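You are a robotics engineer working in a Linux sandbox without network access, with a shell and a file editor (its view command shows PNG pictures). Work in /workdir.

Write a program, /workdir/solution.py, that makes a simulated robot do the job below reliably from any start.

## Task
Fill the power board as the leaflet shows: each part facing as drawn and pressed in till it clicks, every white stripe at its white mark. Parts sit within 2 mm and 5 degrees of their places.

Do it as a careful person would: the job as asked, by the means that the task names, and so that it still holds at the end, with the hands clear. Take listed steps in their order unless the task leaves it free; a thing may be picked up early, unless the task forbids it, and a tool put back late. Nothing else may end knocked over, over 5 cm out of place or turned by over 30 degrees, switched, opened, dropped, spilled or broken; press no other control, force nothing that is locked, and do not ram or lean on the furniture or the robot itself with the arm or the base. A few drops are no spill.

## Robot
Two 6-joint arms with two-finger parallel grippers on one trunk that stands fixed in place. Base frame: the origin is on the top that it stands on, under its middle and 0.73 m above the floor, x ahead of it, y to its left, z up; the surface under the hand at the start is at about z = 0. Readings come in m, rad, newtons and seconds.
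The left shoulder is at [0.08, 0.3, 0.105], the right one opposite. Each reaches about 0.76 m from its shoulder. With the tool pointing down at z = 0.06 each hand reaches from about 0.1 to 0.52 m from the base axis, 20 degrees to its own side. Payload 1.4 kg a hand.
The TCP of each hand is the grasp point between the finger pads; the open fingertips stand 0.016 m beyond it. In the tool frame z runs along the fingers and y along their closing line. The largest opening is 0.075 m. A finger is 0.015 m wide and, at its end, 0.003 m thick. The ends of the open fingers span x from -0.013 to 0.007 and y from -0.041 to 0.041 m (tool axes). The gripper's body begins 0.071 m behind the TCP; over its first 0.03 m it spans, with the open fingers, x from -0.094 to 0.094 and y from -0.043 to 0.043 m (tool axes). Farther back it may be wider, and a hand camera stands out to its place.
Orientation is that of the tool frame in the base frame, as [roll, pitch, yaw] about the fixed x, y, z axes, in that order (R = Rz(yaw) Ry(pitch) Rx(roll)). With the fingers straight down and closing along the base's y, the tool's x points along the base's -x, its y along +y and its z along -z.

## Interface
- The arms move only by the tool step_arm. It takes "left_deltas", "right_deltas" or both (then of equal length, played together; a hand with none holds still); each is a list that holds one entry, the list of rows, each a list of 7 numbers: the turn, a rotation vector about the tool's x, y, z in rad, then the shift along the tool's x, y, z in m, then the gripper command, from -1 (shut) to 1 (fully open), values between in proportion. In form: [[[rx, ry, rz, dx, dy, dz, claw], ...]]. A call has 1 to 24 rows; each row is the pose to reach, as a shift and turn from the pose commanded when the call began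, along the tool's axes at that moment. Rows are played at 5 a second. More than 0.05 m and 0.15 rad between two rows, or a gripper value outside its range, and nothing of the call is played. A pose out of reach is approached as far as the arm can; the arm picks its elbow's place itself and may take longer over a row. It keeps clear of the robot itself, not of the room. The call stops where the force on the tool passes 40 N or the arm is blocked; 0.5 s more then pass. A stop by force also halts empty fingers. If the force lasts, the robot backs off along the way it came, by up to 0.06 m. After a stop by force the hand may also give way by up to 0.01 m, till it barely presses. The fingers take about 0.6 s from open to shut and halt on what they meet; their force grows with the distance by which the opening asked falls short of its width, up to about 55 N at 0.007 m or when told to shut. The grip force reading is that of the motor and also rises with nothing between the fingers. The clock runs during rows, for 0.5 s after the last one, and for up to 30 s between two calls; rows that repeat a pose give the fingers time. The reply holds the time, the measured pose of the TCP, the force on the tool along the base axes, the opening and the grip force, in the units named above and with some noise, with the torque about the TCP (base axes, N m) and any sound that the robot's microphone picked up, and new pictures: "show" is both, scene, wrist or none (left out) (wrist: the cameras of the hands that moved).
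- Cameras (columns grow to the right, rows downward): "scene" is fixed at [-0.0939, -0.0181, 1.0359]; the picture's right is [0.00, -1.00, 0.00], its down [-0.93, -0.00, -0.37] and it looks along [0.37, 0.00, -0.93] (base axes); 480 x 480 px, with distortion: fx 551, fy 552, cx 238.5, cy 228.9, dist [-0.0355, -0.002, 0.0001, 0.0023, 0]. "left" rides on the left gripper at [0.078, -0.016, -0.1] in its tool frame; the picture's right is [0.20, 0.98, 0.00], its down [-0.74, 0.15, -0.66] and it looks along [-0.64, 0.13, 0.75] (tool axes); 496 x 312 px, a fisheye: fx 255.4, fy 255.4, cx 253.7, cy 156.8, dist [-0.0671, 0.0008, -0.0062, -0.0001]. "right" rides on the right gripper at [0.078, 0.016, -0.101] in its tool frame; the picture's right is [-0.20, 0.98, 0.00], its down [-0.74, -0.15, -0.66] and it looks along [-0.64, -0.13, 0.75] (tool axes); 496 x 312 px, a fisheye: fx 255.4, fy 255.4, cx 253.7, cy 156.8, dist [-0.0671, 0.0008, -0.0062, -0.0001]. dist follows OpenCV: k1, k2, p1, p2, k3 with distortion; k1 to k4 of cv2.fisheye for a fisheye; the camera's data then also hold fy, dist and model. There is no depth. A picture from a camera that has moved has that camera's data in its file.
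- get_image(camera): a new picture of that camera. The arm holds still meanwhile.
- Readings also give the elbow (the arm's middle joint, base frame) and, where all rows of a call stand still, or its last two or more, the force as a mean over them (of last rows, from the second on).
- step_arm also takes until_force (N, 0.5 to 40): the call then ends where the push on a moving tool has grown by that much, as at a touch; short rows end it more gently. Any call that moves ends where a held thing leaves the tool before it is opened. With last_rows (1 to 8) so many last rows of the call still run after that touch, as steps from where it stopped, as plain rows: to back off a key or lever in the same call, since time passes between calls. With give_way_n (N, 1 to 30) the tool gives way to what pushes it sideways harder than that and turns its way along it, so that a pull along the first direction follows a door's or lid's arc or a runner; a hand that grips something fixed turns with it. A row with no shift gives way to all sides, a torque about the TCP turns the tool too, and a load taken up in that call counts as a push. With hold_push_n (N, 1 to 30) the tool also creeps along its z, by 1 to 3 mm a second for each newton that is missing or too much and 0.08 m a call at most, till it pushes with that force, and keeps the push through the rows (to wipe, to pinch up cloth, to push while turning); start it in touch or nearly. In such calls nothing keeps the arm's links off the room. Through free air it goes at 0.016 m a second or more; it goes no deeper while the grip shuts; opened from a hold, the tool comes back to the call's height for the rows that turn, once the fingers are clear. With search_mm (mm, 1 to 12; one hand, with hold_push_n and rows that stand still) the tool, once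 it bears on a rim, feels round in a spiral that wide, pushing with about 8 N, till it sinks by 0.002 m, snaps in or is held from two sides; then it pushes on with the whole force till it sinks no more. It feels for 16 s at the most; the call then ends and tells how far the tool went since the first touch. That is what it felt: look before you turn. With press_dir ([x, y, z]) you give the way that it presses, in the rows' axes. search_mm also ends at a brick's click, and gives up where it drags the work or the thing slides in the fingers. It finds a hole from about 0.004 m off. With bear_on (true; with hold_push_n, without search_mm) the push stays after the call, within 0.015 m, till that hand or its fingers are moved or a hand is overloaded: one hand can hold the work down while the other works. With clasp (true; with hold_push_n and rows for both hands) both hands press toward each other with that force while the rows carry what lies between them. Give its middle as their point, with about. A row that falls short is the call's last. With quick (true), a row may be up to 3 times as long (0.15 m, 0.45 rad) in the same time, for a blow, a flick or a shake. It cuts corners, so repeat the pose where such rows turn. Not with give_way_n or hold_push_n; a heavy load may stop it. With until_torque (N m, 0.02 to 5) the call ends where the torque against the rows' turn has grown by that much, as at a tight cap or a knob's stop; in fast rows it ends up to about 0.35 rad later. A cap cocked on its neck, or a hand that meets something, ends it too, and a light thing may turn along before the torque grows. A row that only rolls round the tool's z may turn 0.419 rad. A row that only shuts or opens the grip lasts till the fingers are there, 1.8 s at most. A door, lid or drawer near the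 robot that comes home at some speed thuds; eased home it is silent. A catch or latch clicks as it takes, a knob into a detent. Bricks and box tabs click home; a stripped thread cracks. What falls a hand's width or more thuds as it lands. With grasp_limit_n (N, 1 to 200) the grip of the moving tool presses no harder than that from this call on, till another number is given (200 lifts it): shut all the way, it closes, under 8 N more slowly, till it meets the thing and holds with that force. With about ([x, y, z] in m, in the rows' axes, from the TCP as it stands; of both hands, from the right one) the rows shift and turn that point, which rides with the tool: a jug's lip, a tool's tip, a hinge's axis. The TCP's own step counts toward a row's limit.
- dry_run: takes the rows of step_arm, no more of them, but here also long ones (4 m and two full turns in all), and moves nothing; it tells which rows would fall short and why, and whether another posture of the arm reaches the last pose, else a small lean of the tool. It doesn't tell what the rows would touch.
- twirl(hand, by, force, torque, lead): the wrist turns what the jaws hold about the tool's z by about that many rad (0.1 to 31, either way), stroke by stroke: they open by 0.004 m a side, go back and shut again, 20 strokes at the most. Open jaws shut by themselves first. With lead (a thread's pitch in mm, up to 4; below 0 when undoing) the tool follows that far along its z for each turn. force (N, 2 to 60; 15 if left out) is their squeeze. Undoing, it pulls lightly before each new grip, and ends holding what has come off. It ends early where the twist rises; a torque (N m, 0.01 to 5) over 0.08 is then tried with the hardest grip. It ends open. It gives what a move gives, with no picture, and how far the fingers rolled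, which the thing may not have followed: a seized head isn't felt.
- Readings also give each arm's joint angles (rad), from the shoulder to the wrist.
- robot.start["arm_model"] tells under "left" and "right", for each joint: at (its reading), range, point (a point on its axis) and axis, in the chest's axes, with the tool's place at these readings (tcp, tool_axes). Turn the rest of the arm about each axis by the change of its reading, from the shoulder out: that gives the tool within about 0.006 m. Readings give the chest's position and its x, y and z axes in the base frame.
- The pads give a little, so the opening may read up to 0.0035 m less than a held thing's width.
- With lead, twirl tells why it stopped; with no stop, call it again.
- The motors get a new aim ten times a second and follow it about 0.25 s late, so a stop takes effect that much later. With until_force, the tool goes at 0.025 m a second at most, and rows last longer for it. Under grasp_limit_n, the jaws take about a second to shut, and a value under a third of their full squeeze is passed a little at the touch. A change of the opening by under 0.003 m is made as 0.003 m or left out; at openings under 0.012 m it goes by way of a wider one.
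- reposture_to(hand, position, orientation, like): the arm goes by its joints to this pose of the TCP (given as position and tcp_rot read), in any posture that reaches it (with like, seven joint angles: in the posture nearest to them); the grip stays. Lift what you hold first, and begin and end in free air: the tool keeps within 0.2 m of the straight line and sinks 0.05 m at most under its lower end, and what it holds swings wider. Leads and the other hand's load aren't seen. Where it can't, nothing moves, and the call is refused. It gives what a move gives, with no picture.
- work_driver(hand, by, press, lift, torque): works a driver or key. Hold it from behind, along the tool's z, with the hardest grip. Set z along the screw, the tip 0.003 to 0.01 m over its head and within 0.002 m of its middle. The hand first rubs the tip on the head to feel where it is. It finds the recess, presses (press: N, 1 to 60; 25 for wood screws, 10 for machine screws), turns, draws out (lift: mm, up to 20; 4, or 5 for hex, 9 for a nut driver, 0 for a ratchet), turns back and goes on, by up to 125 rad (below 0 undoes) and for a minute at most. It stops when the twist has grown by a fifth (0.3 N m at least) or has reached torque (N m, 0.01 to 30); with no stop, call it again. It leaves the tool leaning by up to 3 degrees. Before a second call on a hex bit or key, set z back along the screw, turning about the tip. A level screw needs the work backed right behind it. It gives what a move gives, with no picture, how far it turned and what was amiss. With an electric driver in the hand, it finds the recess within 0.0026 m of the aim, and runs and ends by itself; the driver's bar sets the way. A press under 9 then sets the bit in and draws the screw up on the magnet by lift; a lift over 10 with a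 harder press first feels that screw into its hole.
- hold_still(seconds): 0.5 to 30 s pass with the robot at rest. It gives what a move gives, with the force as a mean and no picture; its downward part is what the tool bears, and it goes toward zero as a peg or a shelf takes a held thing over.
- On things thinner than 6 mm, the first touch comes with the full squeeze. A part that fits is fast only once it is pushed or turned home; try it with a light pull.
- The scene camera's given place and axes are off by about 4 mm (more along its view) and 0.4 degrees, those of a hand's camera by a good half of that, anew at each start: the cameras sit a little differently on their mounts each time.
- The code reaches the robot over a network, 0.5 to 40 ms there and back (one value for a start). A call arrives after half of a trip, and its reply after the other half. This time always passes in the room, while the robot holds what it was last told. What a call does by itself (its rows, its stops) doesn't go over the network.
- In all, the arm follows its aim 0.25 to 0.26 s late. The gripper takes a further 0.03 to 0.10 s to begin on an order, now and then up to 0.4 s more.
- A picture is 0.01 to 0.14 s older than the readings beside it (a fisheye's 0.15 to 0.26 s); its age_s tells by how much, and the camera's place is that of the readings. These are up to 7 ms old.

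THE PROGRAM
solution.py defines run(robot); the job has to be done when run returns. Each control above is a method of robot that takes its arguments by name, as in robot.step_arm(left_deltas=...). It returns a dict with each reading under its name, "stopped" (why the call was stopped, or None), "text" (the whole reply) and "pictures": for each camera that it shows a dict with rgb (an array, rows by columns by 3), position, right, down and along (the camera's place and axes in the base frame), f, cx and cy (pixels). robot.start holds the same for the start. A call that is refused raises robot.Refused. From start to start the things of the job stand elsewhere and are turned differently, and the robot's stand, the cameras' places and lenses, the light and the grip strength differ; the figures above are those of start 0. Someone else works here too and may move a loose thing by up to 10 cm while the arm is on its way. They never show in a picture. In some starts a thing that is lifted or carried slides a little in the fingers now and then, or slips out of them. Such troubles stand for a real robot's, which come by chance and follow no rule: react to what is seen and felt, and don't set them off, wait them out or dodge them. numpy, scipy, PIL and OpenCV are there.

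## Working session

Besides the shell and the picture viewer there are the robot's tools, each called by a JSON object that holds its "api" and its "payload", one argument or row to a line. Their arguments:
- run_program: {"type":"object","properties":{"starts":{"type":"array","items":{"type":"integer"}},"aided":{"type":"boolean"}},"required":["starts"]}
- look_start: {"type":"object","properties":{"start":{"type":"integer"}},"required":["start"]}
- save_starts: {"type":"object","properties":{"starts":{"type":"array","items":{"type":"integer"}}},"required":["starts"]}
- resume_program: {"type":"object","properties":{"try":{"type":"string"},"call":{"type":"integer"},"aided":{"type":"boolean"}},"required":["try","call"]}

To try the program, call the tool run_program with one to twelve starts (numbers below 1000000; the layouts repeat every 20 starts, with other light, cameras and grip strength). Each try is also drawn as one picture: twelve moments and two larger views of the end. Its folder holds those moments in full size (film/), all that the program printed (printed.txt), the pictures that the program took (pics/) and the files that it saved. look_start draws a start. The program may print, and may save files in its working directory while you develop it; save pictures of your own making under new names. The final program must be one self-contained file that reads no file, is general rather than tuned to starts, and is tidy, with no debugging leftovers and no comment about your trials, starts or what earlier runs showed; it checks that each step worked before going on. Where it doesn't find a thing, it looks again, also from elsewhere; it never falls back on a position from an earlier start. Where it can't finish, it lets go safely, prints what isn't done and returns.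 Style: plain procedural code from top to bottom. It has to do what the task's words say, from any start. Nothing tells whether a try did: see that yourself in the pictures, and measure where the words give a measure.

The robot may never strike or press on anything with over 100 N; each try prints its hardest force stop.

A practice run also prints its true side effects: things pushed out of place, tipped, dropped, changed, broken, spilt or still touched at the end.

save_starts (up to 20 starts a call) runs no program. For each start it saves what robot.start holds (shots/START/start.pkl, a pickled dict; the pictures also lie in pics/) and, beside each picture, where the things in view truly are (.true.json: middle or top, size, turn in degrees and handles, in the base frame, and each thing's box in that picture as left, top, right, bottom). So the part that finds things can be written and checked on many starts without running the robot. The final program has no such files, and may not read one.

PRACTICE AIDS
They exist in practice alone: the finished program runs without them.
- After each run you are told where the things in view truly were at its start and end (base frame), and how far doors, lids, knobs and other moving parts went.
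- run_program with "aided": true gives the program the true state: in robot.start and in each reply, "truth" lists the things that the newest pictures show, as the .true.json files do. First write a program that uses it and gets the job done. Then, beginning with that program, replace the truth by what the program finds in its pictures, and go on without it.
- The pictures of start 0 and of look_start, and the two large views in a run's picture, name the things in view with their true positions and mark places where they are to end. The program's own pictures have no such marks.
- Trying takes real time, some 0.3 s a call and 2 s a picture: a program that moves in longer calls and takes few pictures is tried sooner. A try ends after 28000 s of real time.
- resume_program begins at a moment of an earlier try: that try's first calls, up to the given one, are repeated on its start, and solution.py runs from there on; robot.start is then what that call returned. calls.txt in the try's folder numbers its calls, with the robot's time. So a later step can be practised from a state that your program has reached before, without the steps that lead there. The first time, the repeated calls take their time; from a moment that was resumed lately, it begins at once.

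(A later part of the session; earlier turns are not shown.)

View /workdir/v/a.png

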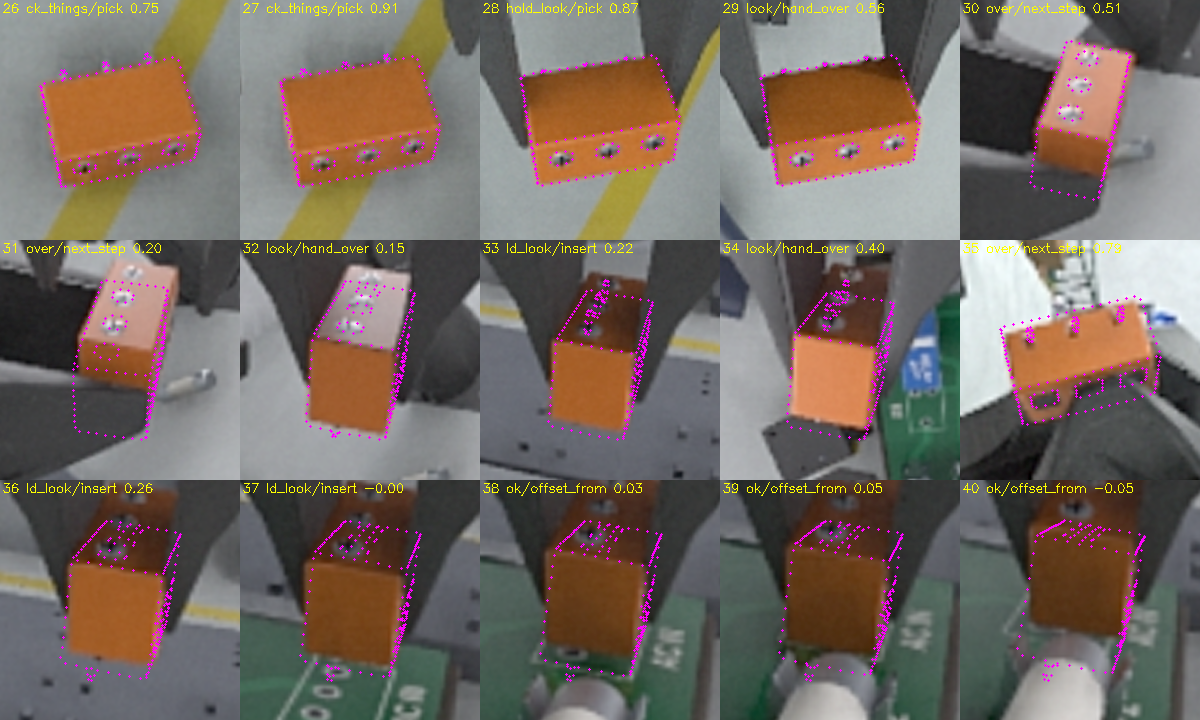

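```bash
cd /workdir && ls && wc -l src/*.py
```

```text
__pycache__
an1.py
ba.py
ba2.py
build.py
cal1.pkl
cal1.py
cal2.pkl
cal2.py
cal3.py
cal4.pkl
cam.py
carve.py
crops.py
dev.py
dev_old.py
dry.py
ed.py
exp_insert.py
fake.py
fitdev.py
fits.pkl
fv.py
inerr.py
kin.py
lib.py
mfit.py
mosaic.png
nth.py
obs.pkl
obs.py
offl.py
ortho.py
pics
pk.py
plan1.py
plot.py
runs
shots
show.py
sock.py
sol_stub.py
solution.py
src
start0
t1.py
t10.py
t11.py
t12.py
t13.py
t14.py
t15.py
t16.py
t17.py
t2.py
t3.py
t4.py
t5.py
t6.py
t7.py
t8.py
t9.py
tr.sh
truth.py
two.sh
v
   213 src/00_head.py
   123 src/05_shapes.py
   172 src/10_board.py
   137 src/15_sight.py
   141 src/20_calib.py
   155 src/25_room.py
   227 src/30_motion.py
    63 src/40_things.py
   155 src/45_looking.py
   155 src/47_finding.py
   242 src/50_grasps.py
   262 src/60_handling.py
    88 src/70_job.py
  2133 total
```

```bash
cd /workdir && cat src/00_head.py src/05_shapes.py src/10_board.py src/15_sight.py
```

```text
"""Fills the power board: finds each part, turns it upright from hand to hand and presses it home."""
from functools import cache
from types import SimpleNamespace as Record

import cv2
import numpy as np
from scipy import ndimage
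from scipy.linalg import block_diag
from scipy.spatial import ConvexHull
from scipy.spatial.transform import Rotation

MM = 0.001
HANDS = ("left", "right")
SIDE = {"left": 1, "right": -1}
OTHER = {"left": "right", "right": "left"}
X, Y, Z = np.eye(3)
now = Record(base={hand: np.eye(4) for hand in HANDS})


# ---------------------------------------------------------------- geometry

def turn(vector):
    return cv2.Rodrigues(np.asarray(vector, float))[0]


def turn_vector(R):
    v = np.array([R[2, 1] - R[1, 2], R[0, 2] - R[2, 0], R[1, 0] - R[0, 1]]) / 2
    sine, cosine = np.linalg.norm(v), (np.trace(R) - 1) / 2
    if cosine < -0.95:
        return Rotation.from_matrix(R).as_rotvec()
    return v * np.arctan2(sine, cosine) / max(sine, 1e-12)


def turns(axis, angles):
    """Rotation matrices about one of the axes 0, 1, 2 for an array of angles."""
    i, j = (axis + 1) % 3, (axis + 2) % 3
    R = np.zeros(np.shape(angles) + (3, 3))
    R[..., axis, axis] = 1
    R[..., i, i] = R[..., j, j] = np.cos(angles)
    R[..., j, i] = np.sin(angles)
    R[..., i, j] = -R[..., j, i]
    return R


def pose(R=np.eye(3), p=(0, 0, 0)):
    R, p = np.asarray(R, float), np.asarray(p, float)
    M = np.zeros(np.broadcast_shapes(R.shape[:-2], p.shape[:-1]) + (4, 4))
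    M[..., :3, :3], M[..., :3, 3], M[..., 3, 3] = R, p, 1
    return M


def shift(p):
    return pose(p=p)


def inverse(M):
    R = np.swapaxes(M[..., :3, :3], -1, -2)
    return pose(R, -(R @ M[..., :3, 3:])[..., 0])


def carry(M, points):
    """Points moved by one pose or by each of a stack of poses."""
    moved = np.asarray(points) @ np.swapaxes(M[..., :3, :3], -1, -2)
    return moved + (M[:3, 3] if M.ndim == 2 else M[..., None, :3, 3])


def nudge(v):
    return pose(turn(v[:3]), v[3:])


def gap(A, B):
    """The turn and shift that lead from pose A to pose B, along A's axes."""
    D = inverse(A) @ B
    return np.r_[turn_vector(D[:3, :3]), D[:3, 3]]


def carry_nudge(M):
    """The matrix that takes a small nudge of a frame into the nudge of a pose M that rides on it."""
    R = M[:3, :3].T
    return np.block([[R, np.zeros((3, 3))], [R @ np.cross(np.eye(3), M[:3, 3]).T, R]])


def unit(v):
    v = np.asarray(v, float)
    return v / (np.linalg.norm(v, axis=-1, keepdims=True) + 1e-12)


def frame(z, x):
    z = unit(z)
    x = unit(x - z * np.sum(x * z, -1, keepdims=True))
    return np.stack(np.broadcast_arrays(x, np.cross(z, x), z), -1)


def grid(*values):
    """Every combination of the values, one array for each argument."""
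    return [a.ravel() for a in np.meshgrid(*values, indexing="ij")]


# ---------------------------------------------------------------- arm kinematics

LIMITS = np.array([[-2.583, 3.019], [-1.535, 2.059], [0.035, 3.054], [-1.535, 1.535], [0.035, 3.106], [-2.059, 2.059]])
UPPER_ARM, FOREARM, WRIST, TOOL = 0.264, np.array([0.245, 0, 0.06]), 0.074, np.array([0.044, 0, 0.16626])


def shoulder(hand):
    return np.array([0.06, 0.3 * SIDE[hand], 0.1048])


def links(hand, q):
    """The frames of the six joints and of the tool."""
    s, q = SIDE[hand], np.asarray(q)
    steps = [now.base[hand] @ pose(turns(2, -s * q[..., 0]), shoulder(hand)),
             pose(turns(1, q[..., 1]), [0.02, 0, 0]),
             pose(turns(1, q[..., 2] - np.pi / 2), [0, 0, UPPER_ARM]),
             pose(turns(1, q[..., 3]), FOREARM),
             pose(turns(2, s * (q[..., 4] - np.pi / 2)), [WRIST, 0, 0]),
             pose(turns(1, np.pi / 2) @ turns(2, -s * q[..., 5])),
             shift(TOOL)]
    frames = steps[:1]
    for step in steps[1:]:
        frames.append(frames[-1] @ step)
    return frames


def tool_pose(hand, q):
    return links(hand, q)[-1]


def joints_for(hand, G):
    """Joint angles for one tool pose or a stack of them; NaN out of reach."""
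    s, G = SIDE[hand], inverse(now.base[hand]) @ G
    wrist = G[..., :3, 3] - G[..., :3, :3] @ TOOL - shoulder(hand)
    heading = np.arctan2(wrist[..., 1], wrist[..., 0])
    R = turns(2, -heading) @ G[..., :3, :3]
    pitch, yaw = np.arctan2(-R[..., 2, 2], R[..., 0, 2]), np.arcsin(np.clip(R[..., 1, 2], -1, 1))
    pitch = np.where(pitch < -np.pi / 2, pitch + 2 * np.pi, pitch)
    out = np.hypot(wrist[..., 0], wrist[..., 1]) - 0.02 - WRIST * np.cos(pitch)
    up = wrist[..., 2] + WRIST * np.sin(pitch)
    span = np.hypot(out, up)
    cosine = (span ** 2 + UPPER_ARM ** 2 - FOREARM @ FOREARM) / (2 * span * UPPER_ARM)
    upper = np.arctan2(up, out) + np.arccos(np.where(abs(cosine) < 1, cosine, np.nan))
    fore = np.arctan2(up - UPPER_ARM * np.sin(upper), out - UPPER_ARM * np.cos(upper)) - np.arctan2(FOREARM[2], FOREARM[0])
    rest = np.swapaxes(turns(1, pitch) @ turns(2, yaw) @ turns(1, np.pi / 2), -1, -2) @ R
    roll = np.arctan2(rest[..., 1, 0], rest[..., 0, 0])
    return np.stack([-s * heading, np.pi / 2 - upper, upper - fore, pitch + fore, np.pi / 2 + s * yaw, -s * roll], -1)


def jacobian(hand, q, at):
    """How the joints turn and shift a frame that rides on the tool, along that frame's axes."""
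    s, frames = SIDE[hand], links(hand, q)
    axes = np.array([k * F[:3, i] for F, i, k in zip(frames, (2, 1, 1, 1, 2, 2), (-s, 1, 1, 1, s, -s))])
    arms = at[:3, 3] - np.array([F[:3, 3] for F in frames[:6]])
    return np.r_[(axes @ at[:3, :3]).T, (np.cross(axes, arms) @ at[:3, :3]).T]


# ---------------------------------------------------------------- cameras

def given_place(picture):
    return pose(frame(picture["along"], np.asarray(picture["right"])), picture["position"])


def project(lens, P):
    """Pixels of points that are given in the camera's frame."""
    k, x, y, z = lens["dist"], P[..., 0], P[..., 1], P[..., 2]
    if lens["model"] == "fisheye":
        r = np.hypot(x, y) + 1e-12
        t = np.arctan2(r, z)
        t2 = t * t
        s = np.where(t < 1.25, t * (1 + t2 * (k[0] + t2 * (k[1] + t2 * (k[2] + t2 * k[3])))), 9) / r
        x, y = s * x, s * y
    else:
        z = np.maximum(z, 1e-3)
        x, y = x / z, y / z
        r2 = np.minimum(x * x + y * y, 2)
        s = 1 + r2 * (k[0] + r2 * (k[1] + r2 * k[4]))
        x, y = x * s + 2 * k[2] * x * y + k[3] * (r2 + 2 * x * x), y * s + k[2] * (r2 + 2 * y * y) + 2 * k[3] * x * y
    return np.stack([lens["cx"] + lens["f"] * x, lens["cy"] + lens["fy"] * y], -1)


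def rays(lens, pixels):
    """Unit directions, in the camera's frame, in which the pixels look."""
    k = lens["dist"]
    x, y = (pixels[..., 0] - lens["cx"]) / lens["f"], (pixels[..., 1] - lens["cy"]) / lens["fy"]
    d = t = np.hypot(x, y) + 1e-12
    for _ in range(8):
        t2 = np.minimum(t * t, 1.8)
        t = d / (1 + t2 * (k[0] + t2 * (k[1] + (t2 * (k[2] + t2 * k[3]) if lens["model"] == "fisheye" else 0))))
    if lens["model"] != "fisheye":
        t = np.arctan(t)
    return np.stack([np.sin(t) * x / d, np.sin(t) * y / d, np.cos(t)], -1)


def pixel_jacobian(lens, P):
    """How the pixels of points in the camera's frame change as the points move."""
    here = project(lens, P)
    return np.stack([(project(lens, P + 1e-6 * axis) - here) / 1e-6 for axis in np.eye(3)], -1)


def motion_jacobian(points):
    """How points move under a small turn and shift of their frame."""
    J = np.zeros(points.shape + (6,))
    for i, axis in enumerate(np.eye(3)):
        J[..., i], J[..., 3 + i] = np.cross(axis, points), axis
    return J


def sample(image, pixels, how=cv2.INTER_LINEAR):
    """The image's values at an array of pixels; zero outside."""
    flat = np.asarray(pixels, np.float32).reshape(-1, 2)
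    padded = np.zeros((len(flat) // 512 + 1, 512, 2), np.float32)
    padded.reshape(-1, 2)[:len(flat)] = flat
    values = cv2.remap(image, padded, None, how).reshape((-1,) + image.shape[2:])
    return values[:len(flat)].reshape(pixels.shape[:-1] + image.shape[2:])


# ---------------------------------------------------------------- the parts (mm; they stand as on the board, front toward -x)

# Each paint's mean and spread of log(red / green), log(blue / green) and log(green / the bench's grey).
PAINTS = {"blue": (-0.44, 0.5, -0.65, 0.17, 0.13, 0.3), "navy": (-0.03, 0.19, -1.05, 0.05, 0.08, 0.4), "orange": (0.64, -0.66, -0.55, 0.12, 0.22, 0.28),
          "red": (0.95, 0.06, -1.1, 0.3, 0.08, 0.35), "yellow": (0.17, -0.92, -0.2, 0.05, 0.25, 0.3), "gold": (0.36, -0.4, -0.3, 0.15, 0.18, 0.28),
          "winding": (0.15, -0.35, -0.85, 0.32, 0.15, 0.4), "black": (0, 0.03, -1.3, 0.04, 0.06, 0.4), "white": (-0.01, 0.02, 0, 0.04, 0.06, 0.3),
          "cream": (0.03, -0.045, 0.12, 0.02, 0.025, 0.25), "metal": (-0.015, 0.03, -0.3, 0.03, 0.04, 0.42),
          "pink": (0.3, 0.1, -0.2, 0.06, 0.05, 0.25), "slate": (-0.01, 0.08, -0.7, 0.03, 0.04, 0.25)}


def box(paint, xs, ys, zs):
    return paint, np.stack(grid(xs, ys, zs), -1)


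def rod(paint, axis, middle, radius, ends, sides=16, arc=(0, 360)):
    """A round bar, or a slice of one, along an axis; middle holds its other two coordinates."""
    angle, along = grid(np.radians(np.linspace(*arc, sides + 1)), ends)
    return paint, np.insert(np.stack([np.cos(angle), np.sin(angle)], -1) * radius + middle, axis, along, 1)


def pins(*places):
    return [rod("metal", 2, place, 0.65, (-5, 0), 4) for place in places]


def rounded_box(paint, xs, ys, zs, radius):
    inner = box(paint, *[(low + radius, high - radius) for low, high in (xs, ys, zs)])[1]
    return paint, (inner[:, None] + radius * unit(np.stack(grid(*[(-1, 0, 1)] * 3), -1))).reshape(-1, 3)


SHAPES = {
    "fuse": [rod("cream", 1, (0, 5), 5.05, (-10, 10)), rod("metal", 1, (0, 5), 5.15, (-19, -10)), rod("metal", 1, (0, 5), 5.15, (10, 19))],
    "relay": [box("blue", (-8, 8), (-14.5, 14.5), (0, 22)), box("white", (-6.8, 6.8), (9.5, 13.8), (21, 22.2)), *pins((4, 10), (-4, 10), (0, -10))],
    "terminal block": [box("orange", (-8, 8), (-16, 16), (0, 20)), *pins((3, -10.16), (3, 0), (3, 10.16)),
                       *[rod("metal", 2, (2, y), 2.8, (19, 20.3), 8) for y in (-10.16, 0, 10.16)],
                       *[box("black", (-8.2, -7), (y - 3, y + 3), (4, 11)) for y in (-10.16, 0, 10.16)]],
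    "choke": [box("black", (-9, 9), (-16, 16), (0, 3)), rod("winding", 0, (0, 18.3), 14.6, (-6, 6), 20), rod("black", 0, (0, 18.3), 5, (-6.1, 6.1), 8), *pins((0, 9), (0, -9))],
    "transformer": [box("black", (-16, 16), (-21, 21), (0, 5)), box("black", (-8, 8), (-21, 21), (5, 38)),
                    rounded_box("yellow", (-15, 15), (-14.2, 14.2), (9.5, 31.5), 4), box("white", (-16.2, -12), (-4, 4), (0.5, 5.2)),
                    *pins((11, 7), (11, -7), (-11, 14), (-11, -14))],
    "control card": [box("red", (-0.8, 0.8), (-27, 27), (0, 40)), box("gold", (-1, 1), (-26, 26), (0.2, 7)),
                     box("metal", (-10.8, -0.8), (-16, 16), (18.8, 39))],
    "rectifier": [box("metal", (-6, -2), (-25, 25), (0, 40)), box("black", (-11, -6), (-15, 15), (0, 24)), *pins((6, 18), (6, -18), (-9, 0)),
                  *[box("metal", (-2, 14), (y - 0.8, y + 0.8), (0, 40)) for y in np.linspace(-24.2, 24.2, 9)]],
    "capacitor": [rod("navy", 2, (0, 0), 17.4, (0, 50), 24), rod("white", 2, (0, 0), 17.55, (1, 49.5), 4, (156.7, 203.3)),
                  rod("metal", 2, (0, 0), 13.9, (49, 50.3), 20), box("white", (-17.1, -11.4), (-6.5, 6.5), (49, 50.6)), *pins((5, 0), (-5, 0))],
    "pink pad": [box("pink", (-105, 105), (-60, 60), (0, 12))],
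    "grey pad": [box("slate", (-105, 105), (-60, 60), (0, 12))],
}


def solid(points):
    """The planes of a convex solid, its faces as triangles with their normals, and its edges with the normals beside them."""
    hull = ConvexHull(points)
    normals, edges = hull.equations[:, :3], []
    for face, (corners, neighbours) in enumerate(zip(hull.simplices, hull.neighbors)):
        edges += [[*points[np.delete(corners, k)], normals[face], normals[beside]] for k, beside in enumerate(neighbours)
                  if beside > face and normals[face] @ normals[beside] < 0.9999]
    return np.unique(hull.equations.round(7), axis=0), points[hull.simplices], normals, np.array(edges)


def hidden(model, points, eye):
    """Which points the part itself hides from the eye."""
    inside, pace = model.planes[:, :3] @ points.T + model.planes[:, 3:] + 0.00006, model.planes[:, :3] @ (eye - points).T + 1e-12
    enter = np.maximum.reduceat(np.where(pace < 0, -inside / pace, 0), model.starts)
    leave = np.minimum.reduceat(np.where(pace > 0, -inside / pace, 1), model.starts)
    return (enter < leave).any(0)


def paints_along(model, M, lines):
    """The paint that each line of sight meets on the part at the pose M (camera's frame), -1 for none, and how far away."""
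    inside, pace = model.planes[:, :3] @ inverse(M)[:3, 3:] + model.planes[:, 3:], model.planes[:, :3] @ (lines @ M[:3, :3]).T + 1e-12
    enter = np.maximum.reduceat(np.where(pace < 0, -inside / pace, 0), model.starts)
    ranges = np.where(enter < np.minimum.reduceat(np.where(pace > 0, -inside / pace, 9), model.starts), enter, 9)
    return np.where(ranges.min(0) < 9, model.paints[ranges.argmin(0)], -1), ranges.min(0)


def showing_edges(model, eye):
    """Which edge points show from the eye: those of the outline and of sharp bends."""
    facing = np.einsum("nkd,nd->nk", model.beside, unit(eye - model.edge)) > 0
    return ((facing[:, 0] != facing[:, 1]) | (facing.all(1) & model.sharp)) & ~hidden(model, model.edge, eye)


def sphere_points(count):
    k = np.arange(count) + 0.5
    z, angle = 1 - 2 * k / count, k * 2.39996
    return np.stack([np.sqrt(1 - z * z) * np.cos(angle), np.sqrt(1 - z * z) * np.sin(angle), z], -1)


SIGHT_LINES = sphere_points(150)


@cache
def model_of(kind):
    """Points on the part's skin and edges, and how much of each shows from every side."""
    chance, planes, skin, edge = np.random.default_rng(0), [], [], []
    corners = np.concatenate([points for _, points in SHAPES[kind]]) * MM
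    low, high = corners.min(0), corners.max(0)
    size = np.linalg.norm(high - low)
    for paint, points in SHAPES[kind]:
        faces, triangles, normals, edges = solid(points * MM)
        planes.append(faces)
        areas = np.linalg.norm(np.cross(triangles[:, 1] - triangles[:, 0], triangles[:, 2] - triangles[:, 0]), axis=1) / 2
        count = int(np.clip(220 * areas.sum() / size ** 2, 12, 1500 / len(SHAPES[kind])))
        k = np.searchsorted(np.cumsum(areas), (np.arange(count) + 0.5) / count * areas.sum())
        spots = np.einsum("nk,nkd->nd", chance.dirichlet([1.5] * 3, count), triangles[k])
        skin += [[*spot, *normal, areas.sum() / count, list(PAINTS).index(paint)] for spot, normal in zip(spots, normals[k])]
        for a, b, one, other in edges:
            length = np.linalg.norm(b - a)
            count = int(length / size * 22 + 0.7)
            edge += [[*a + (b - a) * (i + 0.5) / count, *unit(b - a), *one, *other, length / count] for i in range(count)]
< truncated lines 326-403 >
...1 / fine, fy=1 / fine, interpolation=cv2.INTER_AREA).astype(np.float32)


def print_marks():
    """Middle and half width of the places of the print that are matched in pictures."""
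    corners = [(x + i * dx, y + j * dy) for x, y, dx, dy in OUTLINES for i in (-1, 1) for j in (-1, 1) if y + j * dy < 100]
    wedges = [(x - r, y + j * w) for x, y in CIRCLES for r, w in ((21.5, 9), (12, 4)) for j in (-1, 1)]
    crossings = [(x + 6 * i, y + 17.5 * j) for x, y in CIRCLES for i in (-1, 1) for j in (-1, 1)]
    others = [(-23.5, 75), (7, 40), (-2, -20), (-34, 68), (-34, 54), (-42, -76), (-60, -50), (16, -47), (16, -75), (-7, 36)]
    return [(x, y, 4) for x, y in HOLES + corners + wedges] + [(x, y, 6) for x, y in crossings + others]


PRINT, MARKS = draw_print(), print_marks()
PRINT_GREY = PRINT[..., :2].mean(-1)


def from_above(lens, image, camera, span, step):
    """The image as it lies on the plane z = 0 of the frame in which the camera's pose is given."""
    rows, columns = np.round(2 * np.array(span) / step).astype(int)
    xs, ys = np.meshgrid(*[top - step * (4 * np.arange(-1, n // 4 + 2) + 1.5) for top, n in zip(span, (rows, columns))], indexing="ij")
    pixels = project(lens, carry(inverse(camera), np.stack([xs, ys, 0 * xs], -1).reshape(-1, 3) * MM)).reshape(xs.shape + (2,))
    return cv2.remap(image, cv2.resize(pixels.astype(np.float32), None, fx=4, fy=4)[4:rows + 4, 4:columns + 4], None, cv2.INTER_LINEAR)


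def greenness(rgb):
    return np.clip((rgb[..., 1] - np.maximum(rgb[..., 0], rgb[..., 2])) / (rgb[..., 1] + 10), -0.05, 0.3)


def print_search(view, camera, reach, headings, heights):
    """The camera's pose over the board at which the green of the picture best matches the board, and that match."""
    wanted = cv2.resize(greenness(PRINT), None, fx=0.25, fy=0.25, interpolation=cv2.INTER_AREA)
    green, best = cv2.GaussianBlur(greenness(view.rgb), (0, 0), 0.7), (-1, camera)
    for heading, height in zip(*grid(headings, heights)):
        trial = pose(turn(heading * Z), height * Z) @ camera
        match = cv2.matchTemplate(from_above(view.lens, green, trial, PRINT_SPAN + reach, 2), wanted, cv2.TM_CCOEFF_NORMED)
        if match.max() > best[0]:
            cell = np.unravel_index(match.argmax(), match.shape)
            best = match.max(), shift(np.r_[2 * np.array(cell) - reach, 0] * MM) @ trial
    return best


def print_matches(view, camera, reach):
    """Marks of the print that are found within reach (mm) of where they are expected: points, pixels, quality."""
    above = from_above(view.lens, view.grey, camera, PRINT_SPAN, PRINT_STEP)
    free = from_above(view.lens, view.free, camera, PRINT_SPAN, PRINT_STEP)
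    w, found = int(reach / PRINT_STEP), []
    for x, y, half in MARKS:
        r, c, h = *np.round((PRINT_SPAN - (x, y)) / PRINT_STEP).astype(int), int(half / PRINT_STEP)
        point = np.r_[PRINT_SPAN - np.array([r, c]) * PRINT_STEP, 0] * MM
        line = camera[:3, 3] - point
        grain = np.linalg.norm(line) / view.lens["f"] / (PRINT_STEP * MM) / np.sqrt(max(unit(line)[2], 0.01))
        if min(r, c) < h + w or free[r - h:r + h + 1, c - h:c + h + 1].min() < 0.9 or grain > 6:
            continue
        patch = cv2.GaussianBlur(PRINT_GREY[r - h - 6:r + h + 7, c - h - 6:c + h + 7], (0, 0), 0.65 * grain)[6:-6, 6:-6]
        match = cv2.matchTemplate(above[r - h - w:r + h + w + 1, c - h - w:c + h + w + 1], patch, cv2.TM_CCOEFF_NORMED)
        i, j = np.unravel_index(match.argmax(), match.shape)
        if match[i, j] > 0.75 and 0 < i < match.shape[0] - 1 and 0 < j < match.shape[1] - 1:
            off = np.array([i - w + peak(*match[i - 1:i + 2, j]), j - w + peak(*match[i, j - 1:j + 2]), 0])
            found.append([*point, *project(view.lens, carry(inverse(camera), point - off * PRINT_STEP * MM)), match[i, j]])
    found = np.array(found).reshape(-1, 6)
    return found[:, :3], found[:, 3:5], found[:, 5]


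def peak(before, at, after):
    """Where the top of a parabola through three values lies."""
    return (before - after) / (2 * (before + after - 2 * at) - 1e-9)


def fit_camera(lens, camera, spread, points, pixels, quality):
    """The camera's pose from matched points and an expected pose; the points' information, their pull and their number."""
    fitted, trust = camera, np.linalg.inv(spread)
    noise = 0.12 + 1.2 * (1 - quality)
    for tolerance in (1000, 30, 12, 8, 5, 3, 2, 2, 2):
        seen = carry(inverse(fitted), points)
        miss = (pixels - project(lens, seen)) / noise[:, None]
        weight = 1 / (1 + (miss ** 2).sum(1) / tolerance ** 2) ** 2
        J = -pixel_jacobian(lens, seen) @ motion_jacobian(seen) / noise[:, None, None]
        told = np.einsum("n,nai,naj->ij", weight, J, J)
        pull = np.einsum("n,nai,na->i", weight, J, miss)
        fitted = fitted @ nudge(np.linalg.solve(told + trust, pull + trust @ gap(fitted, camera)))
    return fitted, told, trust @ gap(camera, fitted), int((weight > 0.3).sum())


def register(view, camera, spread):
    """Fits the camera's pose over the board to the print, from an expected pose with the given covariance."""
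    J = motion_jacobian(inverse(camera)[:3, 3])
    doubt = np.sqrt(np.trace(J @ spread @ J.T)) / MM
    best, starts, reaches, leeway = (camera, np.zeros((6, 6)), np.zeros(6), 0), [camera], (3.5, 1.5), spread
    if (from_above(view.lens, greenness(view.rgb), camera, PRINT_SPAN, 4) > 0.12).mean() < (0.15 if doubt > 4 else 0.02):
        return best
    if doubt > 4:
        reach = 2 * int(min(doubt + 4, 25))
        found = print_search(view, camera, reach, np.arange(-2, 3) * reach / 1200, np.array([-1, 0, 1]) * reach / 4000)[1]
        around = np.array([(0, 0, 0), (1, 1, 0), (-1, -1, 0), (1, -1, 0), (-1, 1, 0)]) * 0.006
        starts = [shift(step) @ start for step in around for start in (found, camera)]
        reaches, leeway = (6, 4, 2.5, 1.5), np.diag([0.06] * 3 + [0.02] * 3) ** 2
    for start in starts:
        result = (start,)
        for reach in reaches:
            result = fit_camera(view.lens, start, leeway, *print_matches(view, result[0], reach))
        miss = gap(camera, result[0])
        if result[3] > best[3] and miss @ np.linalg.solve(spread, miss) < 150 and (doubt <= 4 or result[3] >= 18):
            best = result
        if best[3] >= 30:
            break
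    return best


# ---------------------------------------------------------------- finding a part's pose in a picture

def prepare(view):
    """Adds to a view how well each pixel fits each paint, and the way its edges run."""
    log = np.log(cv2.GaussianBlur(view.rgb, (0, 0), 0.5) + 8)
    tone = np.stack([log[..., 0] - log[..., 1], log[..., 2] - log[..., 1], log[..., 1]], -1)
    few = tone[::3, ::3].reshape(-1, 3)
    grey = few[(abs(few[:, :2]).max(1) < 0.22) & (few[:, 2] >= np.percentile(few[:, 2], 55))]
    view.tone = tone - np.float32(np.median(grey, 0) if len(grey) > 50 else [0, 0, 4.9])
    width, counts = np.float32([0.04, 0.04, 0.12]), (80, 80, 40)
    cells = np.ravel_multi_index(tuple(np.moveaxis((view.tone / width + (40, 40, 28)).astype(int), -1, 0)), counts, mode="clip")
    usual = ndimage.gaussian_filter(np.bincount(cells.ravel(), minlength=np.prod(counts)).reshape(counts) / cells.size / width.prod(), 0.8)
    view.usual, view.fits = np.log(usual + 0.03).astype(np.float32).ravel()[cells], {}
    smooth = cv2.GaussianBlur(log, (0, 0), 0.6)
    gx, gy = cv2.Sobel(smooth, cv2.CV_32F, 1, 0) / 8, cv2.Sobel(smooth, cv2.CV_32F, 0, 1) / 8
    xx, yy, xy = (gx * gx).sum(-1), (gy * gy).sum(-1), (gx * gy).sum(-1)
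    view.busy = 4 * cv2.GaussianBlur((xx + yy) / (xx + yy + 0.005), (0, 0), 2)
    view.grain = cv2.GaussianBlur(np.stack([yy - xx, -2 * xy], -1) / (xx + yy + 0.005)[..., None], (0, 0), 0.7)


def paint_fit(view, paint):
    """The log odds, for each pixel, that it shows this paint."""
    if paint not in view.fits:
        mean, spread = np.float32(PAINTS[paint]).reshape(2, 3)
        odds = -0.5 * (((view.tone - mean) / spread) ** 2).sum(-1) - np.log(15.75 * spread.prod()) - view.usual
        view.fits[paint] = np.clip(odds, -2, 3)
    return view.fits[paint]


def in_sight(view, points):
    """The pixels of points in the camera's frame, and whether nothing known stands before them."""
    pixels = project(view.lens, points)
    return pixels, sample(view.depth, pixels, cv2.INTER_NEAREST) > np.sqrt((points * points).sum(-1)) - 0.002


def likeness(view, model, poses, stride=1):
    """How well the picture shows the part at each of the poses, by colours and by edges, and how much of it is in sight."""
    M = (inverse(view.camera) @ poses).astype(np.float32)
    side = ((inverse(M)[:, :3, 3] - model.middle) @ SIGHT_LINES.T).argmax(1)
    used = np.flatnonzero(model.skin_shown[np.unique(side)].any(0))[::stride]
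    pixels, seen = in_sight(view, carry(M, model.skin[used].astype(np.float32)))
    area, colours = model.skin_shown[:, used][side], 0
    for paint in np.unique(model.paint[used]):
        own = model.paint[used] == paint
        colours += (sample(paint_fit(view, list(PAINTS)[paint]), pixels[:, own]) * area[:, own] * seen[:, own]).sum(1)
    colours, share = colours / area.sum(1).mean(), (area * seen).sum(1) / area.sum(1)
    used = np.flatnonzero(model.edge_shown[np.unique(side)].any(0))[::stride]
    pixels, seen = in_sight(view, carry(M, model.edge[used].astype(np.float32)))
    way = unit(project(view.lens, carry(M, (model.edge + model.along * MM)[used].astype(np.float32))) - pixels)
    grain, length = sample(view.grain, pixels), model.edge_shown[:, used][side]
    edges = grain[..., 0] * (way[..., 0] ** 2 - way[..., 1] ** 2) + grain[..., 1] * 2 * way[..., 0] * way[..., 1]
    return colours / 3 + (edges * length * seen).sum(1) / length.sum(1), share


def marking_score(view, model, P):
    """The log odds that the part's markings stand out from its ground colour where the pose P puts them; zero where none would show."""
    M = inverse(view.camera) @ P
    corners = project(view.lens, carry(M, model.corners)).clip(0, 500)
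    pixels = np.stack(np.meshgrid(*[np.arange(low - 2, high + 3) for low, high in zip(corners.min(0), corners.max(0))]), -1)
    paint, ranges = (values.reshape(pixels.shape[:2]) for values in paints_along(model, M, rays(view.lens, pixels).reshape(-1, 3)))
    seen = ndimage.binary_erosion((paint >= 0) & (sample(view.depth, pixels, cv2.INTER_NEAREST) > ranges - 0.002), iterations=2)
    tone, ground, score = sample(view.tone, pixels), model.paints[0], 0
    for mark in set(model.paints) - {ground}:
        mask = ndimage.gaussian_filter((paint == mark) * 1.0, 1.3)
        near = seen & ndimage.binary_dilation(paint == mark, iterations=5) & ~ndimage.binary_dilation((paint != mark) & (paint != ground) & (paint >= 0))
        if near.sum() > 10:
            contrast = np.subtract(*[list(PAINTS.values())[k][:3] for k in (mark, ground)])
            telling = contrast * [1, 1, 0.1]
            wanted, found = (values - values.mean() for values in (mask[near], tone[near] @ telling / (contrast @ telling)))
            size, overlap = wanted @ wanted + 1e-6, max(wanted @ found, 0)
            match = min(overlap / size, 1) * overlap / np.sqrt(size * (found @ found) + 1e-9)
            score += 4.5 * np.tanh((match - 0.5) / 0.3) * size ** 2 / (size ** 2 + 100)
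    return score


def pin_score(view, model, P):
    """The log odds that thin bright lines show where the pose P puts the part's pins."""
    M, scores = inverse(view.camera) @ P, []
    eye = inverse(M)[:3, 3]
    for points in model.pins:
        pixels, seen = in_sight(view, carry(M, points))
        if seen.all() and not hidden(model, points + 0.002 * unit(eye - points), eye).any():
            along = pixels[-1] - pixels[0]
            profile = sample(view.tone, pixels[:, None] + np.arange(-4.5, 4.6, 0.5)[:, None] * unit(along[::-1] * [1, -1]))[..., 2].mean(0)
            ridge = (profile[5:-5] - np.maximum(profile[:-10], profile[10:])).max()
            scores.append(np.clip((ridge - 0.055) / 0.04, -0.5, 1) * min(np.linalg.norm(along) / 2.5, 1))
    return 1.5 * np.mean(scores) if scores else 0


def nudges(v):
    return pose(Rotation.from_rotvec(v[:, :3]).as_matrix(), v[:, 3:])


def best_near(views, model, start, spread, rounds=5, count=120):
    """The pose round the start (covariance along the part's axes) that the pictures show best, by drawing and narrowing."""
    trust, mean, scatter = np.linalg.inv(spread), np.zeros(6), spread
    for _ in range(rounds):
        v = mean + now.chance.normal(size=(count, 6)) @ np.linalg.cholesky(scatter).T
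        v[0] = mean
        scores = sum(likeness(view, model, start @ nudges(v), 2)[0] for view in views) / len(views) - 0.004 * ((v @ trust) * v).sum(1)
        best = v[np.argsort(-scores)[:count // 10]]
        mean, scatter = best.mean(0), 0.8 * np.cov(best.T) + 0.12 * scatter
    return start @ nudge(mean)


def edge_misses(view, model, M, reach):
    """For the part's edges: how far (pixels) the picture's edges lie from them, how that depends on the pose, and how clear they are."""
    shown = showing_edges(model, inverse(M)[:3, 3])
    points, along = model.edge[shown], model.along[shown]
    pixels, seen = in_sight(view, carry(M, points))
    by_point = pixel_jacobian(view.lens, carry(M, points)) @ M[:3, :3]
    across = unit((by_point @ along[..., None])[..., 0])[:, ::-1] * [1, -1]
    steps = np.arange(-reach - 1, reach + 1.1, 0.5)
    spots = pixels[:, None, None] + steps[:, None, None] * across[:, None, None] + np.array([-1, 0, 1])[:, None] * (across[:, ::-1] * [1, -1])[:, None, None]
    strip = sample(view.rgb, spots, cv2.INTER_CUBIC).mean(2)
    slope = np.linalg.norm(strip[:, 2:] - strip[:, :-2], axis=-1) / (strip.mean((1, 2))[:, None] + 30)
    tops = (slope[:, 1:-1] >= slope[:, 2:]) & (slope[:, 1:-1] > slope[:, :-2])
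    k, n = (tops * np.sqrt(slope[:, 1:-1]) * np.exp(-(steps[2:-2] / reach) ** 2)).argmax(1) + 1, np.arange(len(points))
    miss = steps[k + 1] + 0.5 * np.clip(peak(slope[n, k - 1], slope[n, k], slope[n, k + 1]), -1, 1)
    clear = tops[n, k - 1] * np.clip(slope[n, k] / 0.15 - 0.2, 0, 1) * seen
    return miss, np.einsum("na,nai->ni", across, by_point @ motion_jacobian(points)), clear


def fit_edges(view, model, start, spread, first=None):
    """The part's pose from its edges and from an expected pose; also what the picture alone tells, as information."""
    trust, fitted = np.linalg.inv(spread), start if first is None else first
    for reach in (3, 3, 2, 2, 1.5):
        miss, J, clear = edge_misses(view, model, inverse(view.camera) @ fitted, reach)
        step = np.zeros(6)
        for _ in range(3):
            weight = clear / (1 + ((miss - J @ step) / (0.45 * reach)) ** 2) ** 2 / 0.8 ** 2
            told = J.T * weight @ J
            step = np.linalg.solve(told + trust, J.T * weight @ miss + trust @ gap(fitted, start))
        fitted = fitted @ nudge(step)
    return fitted, told
```

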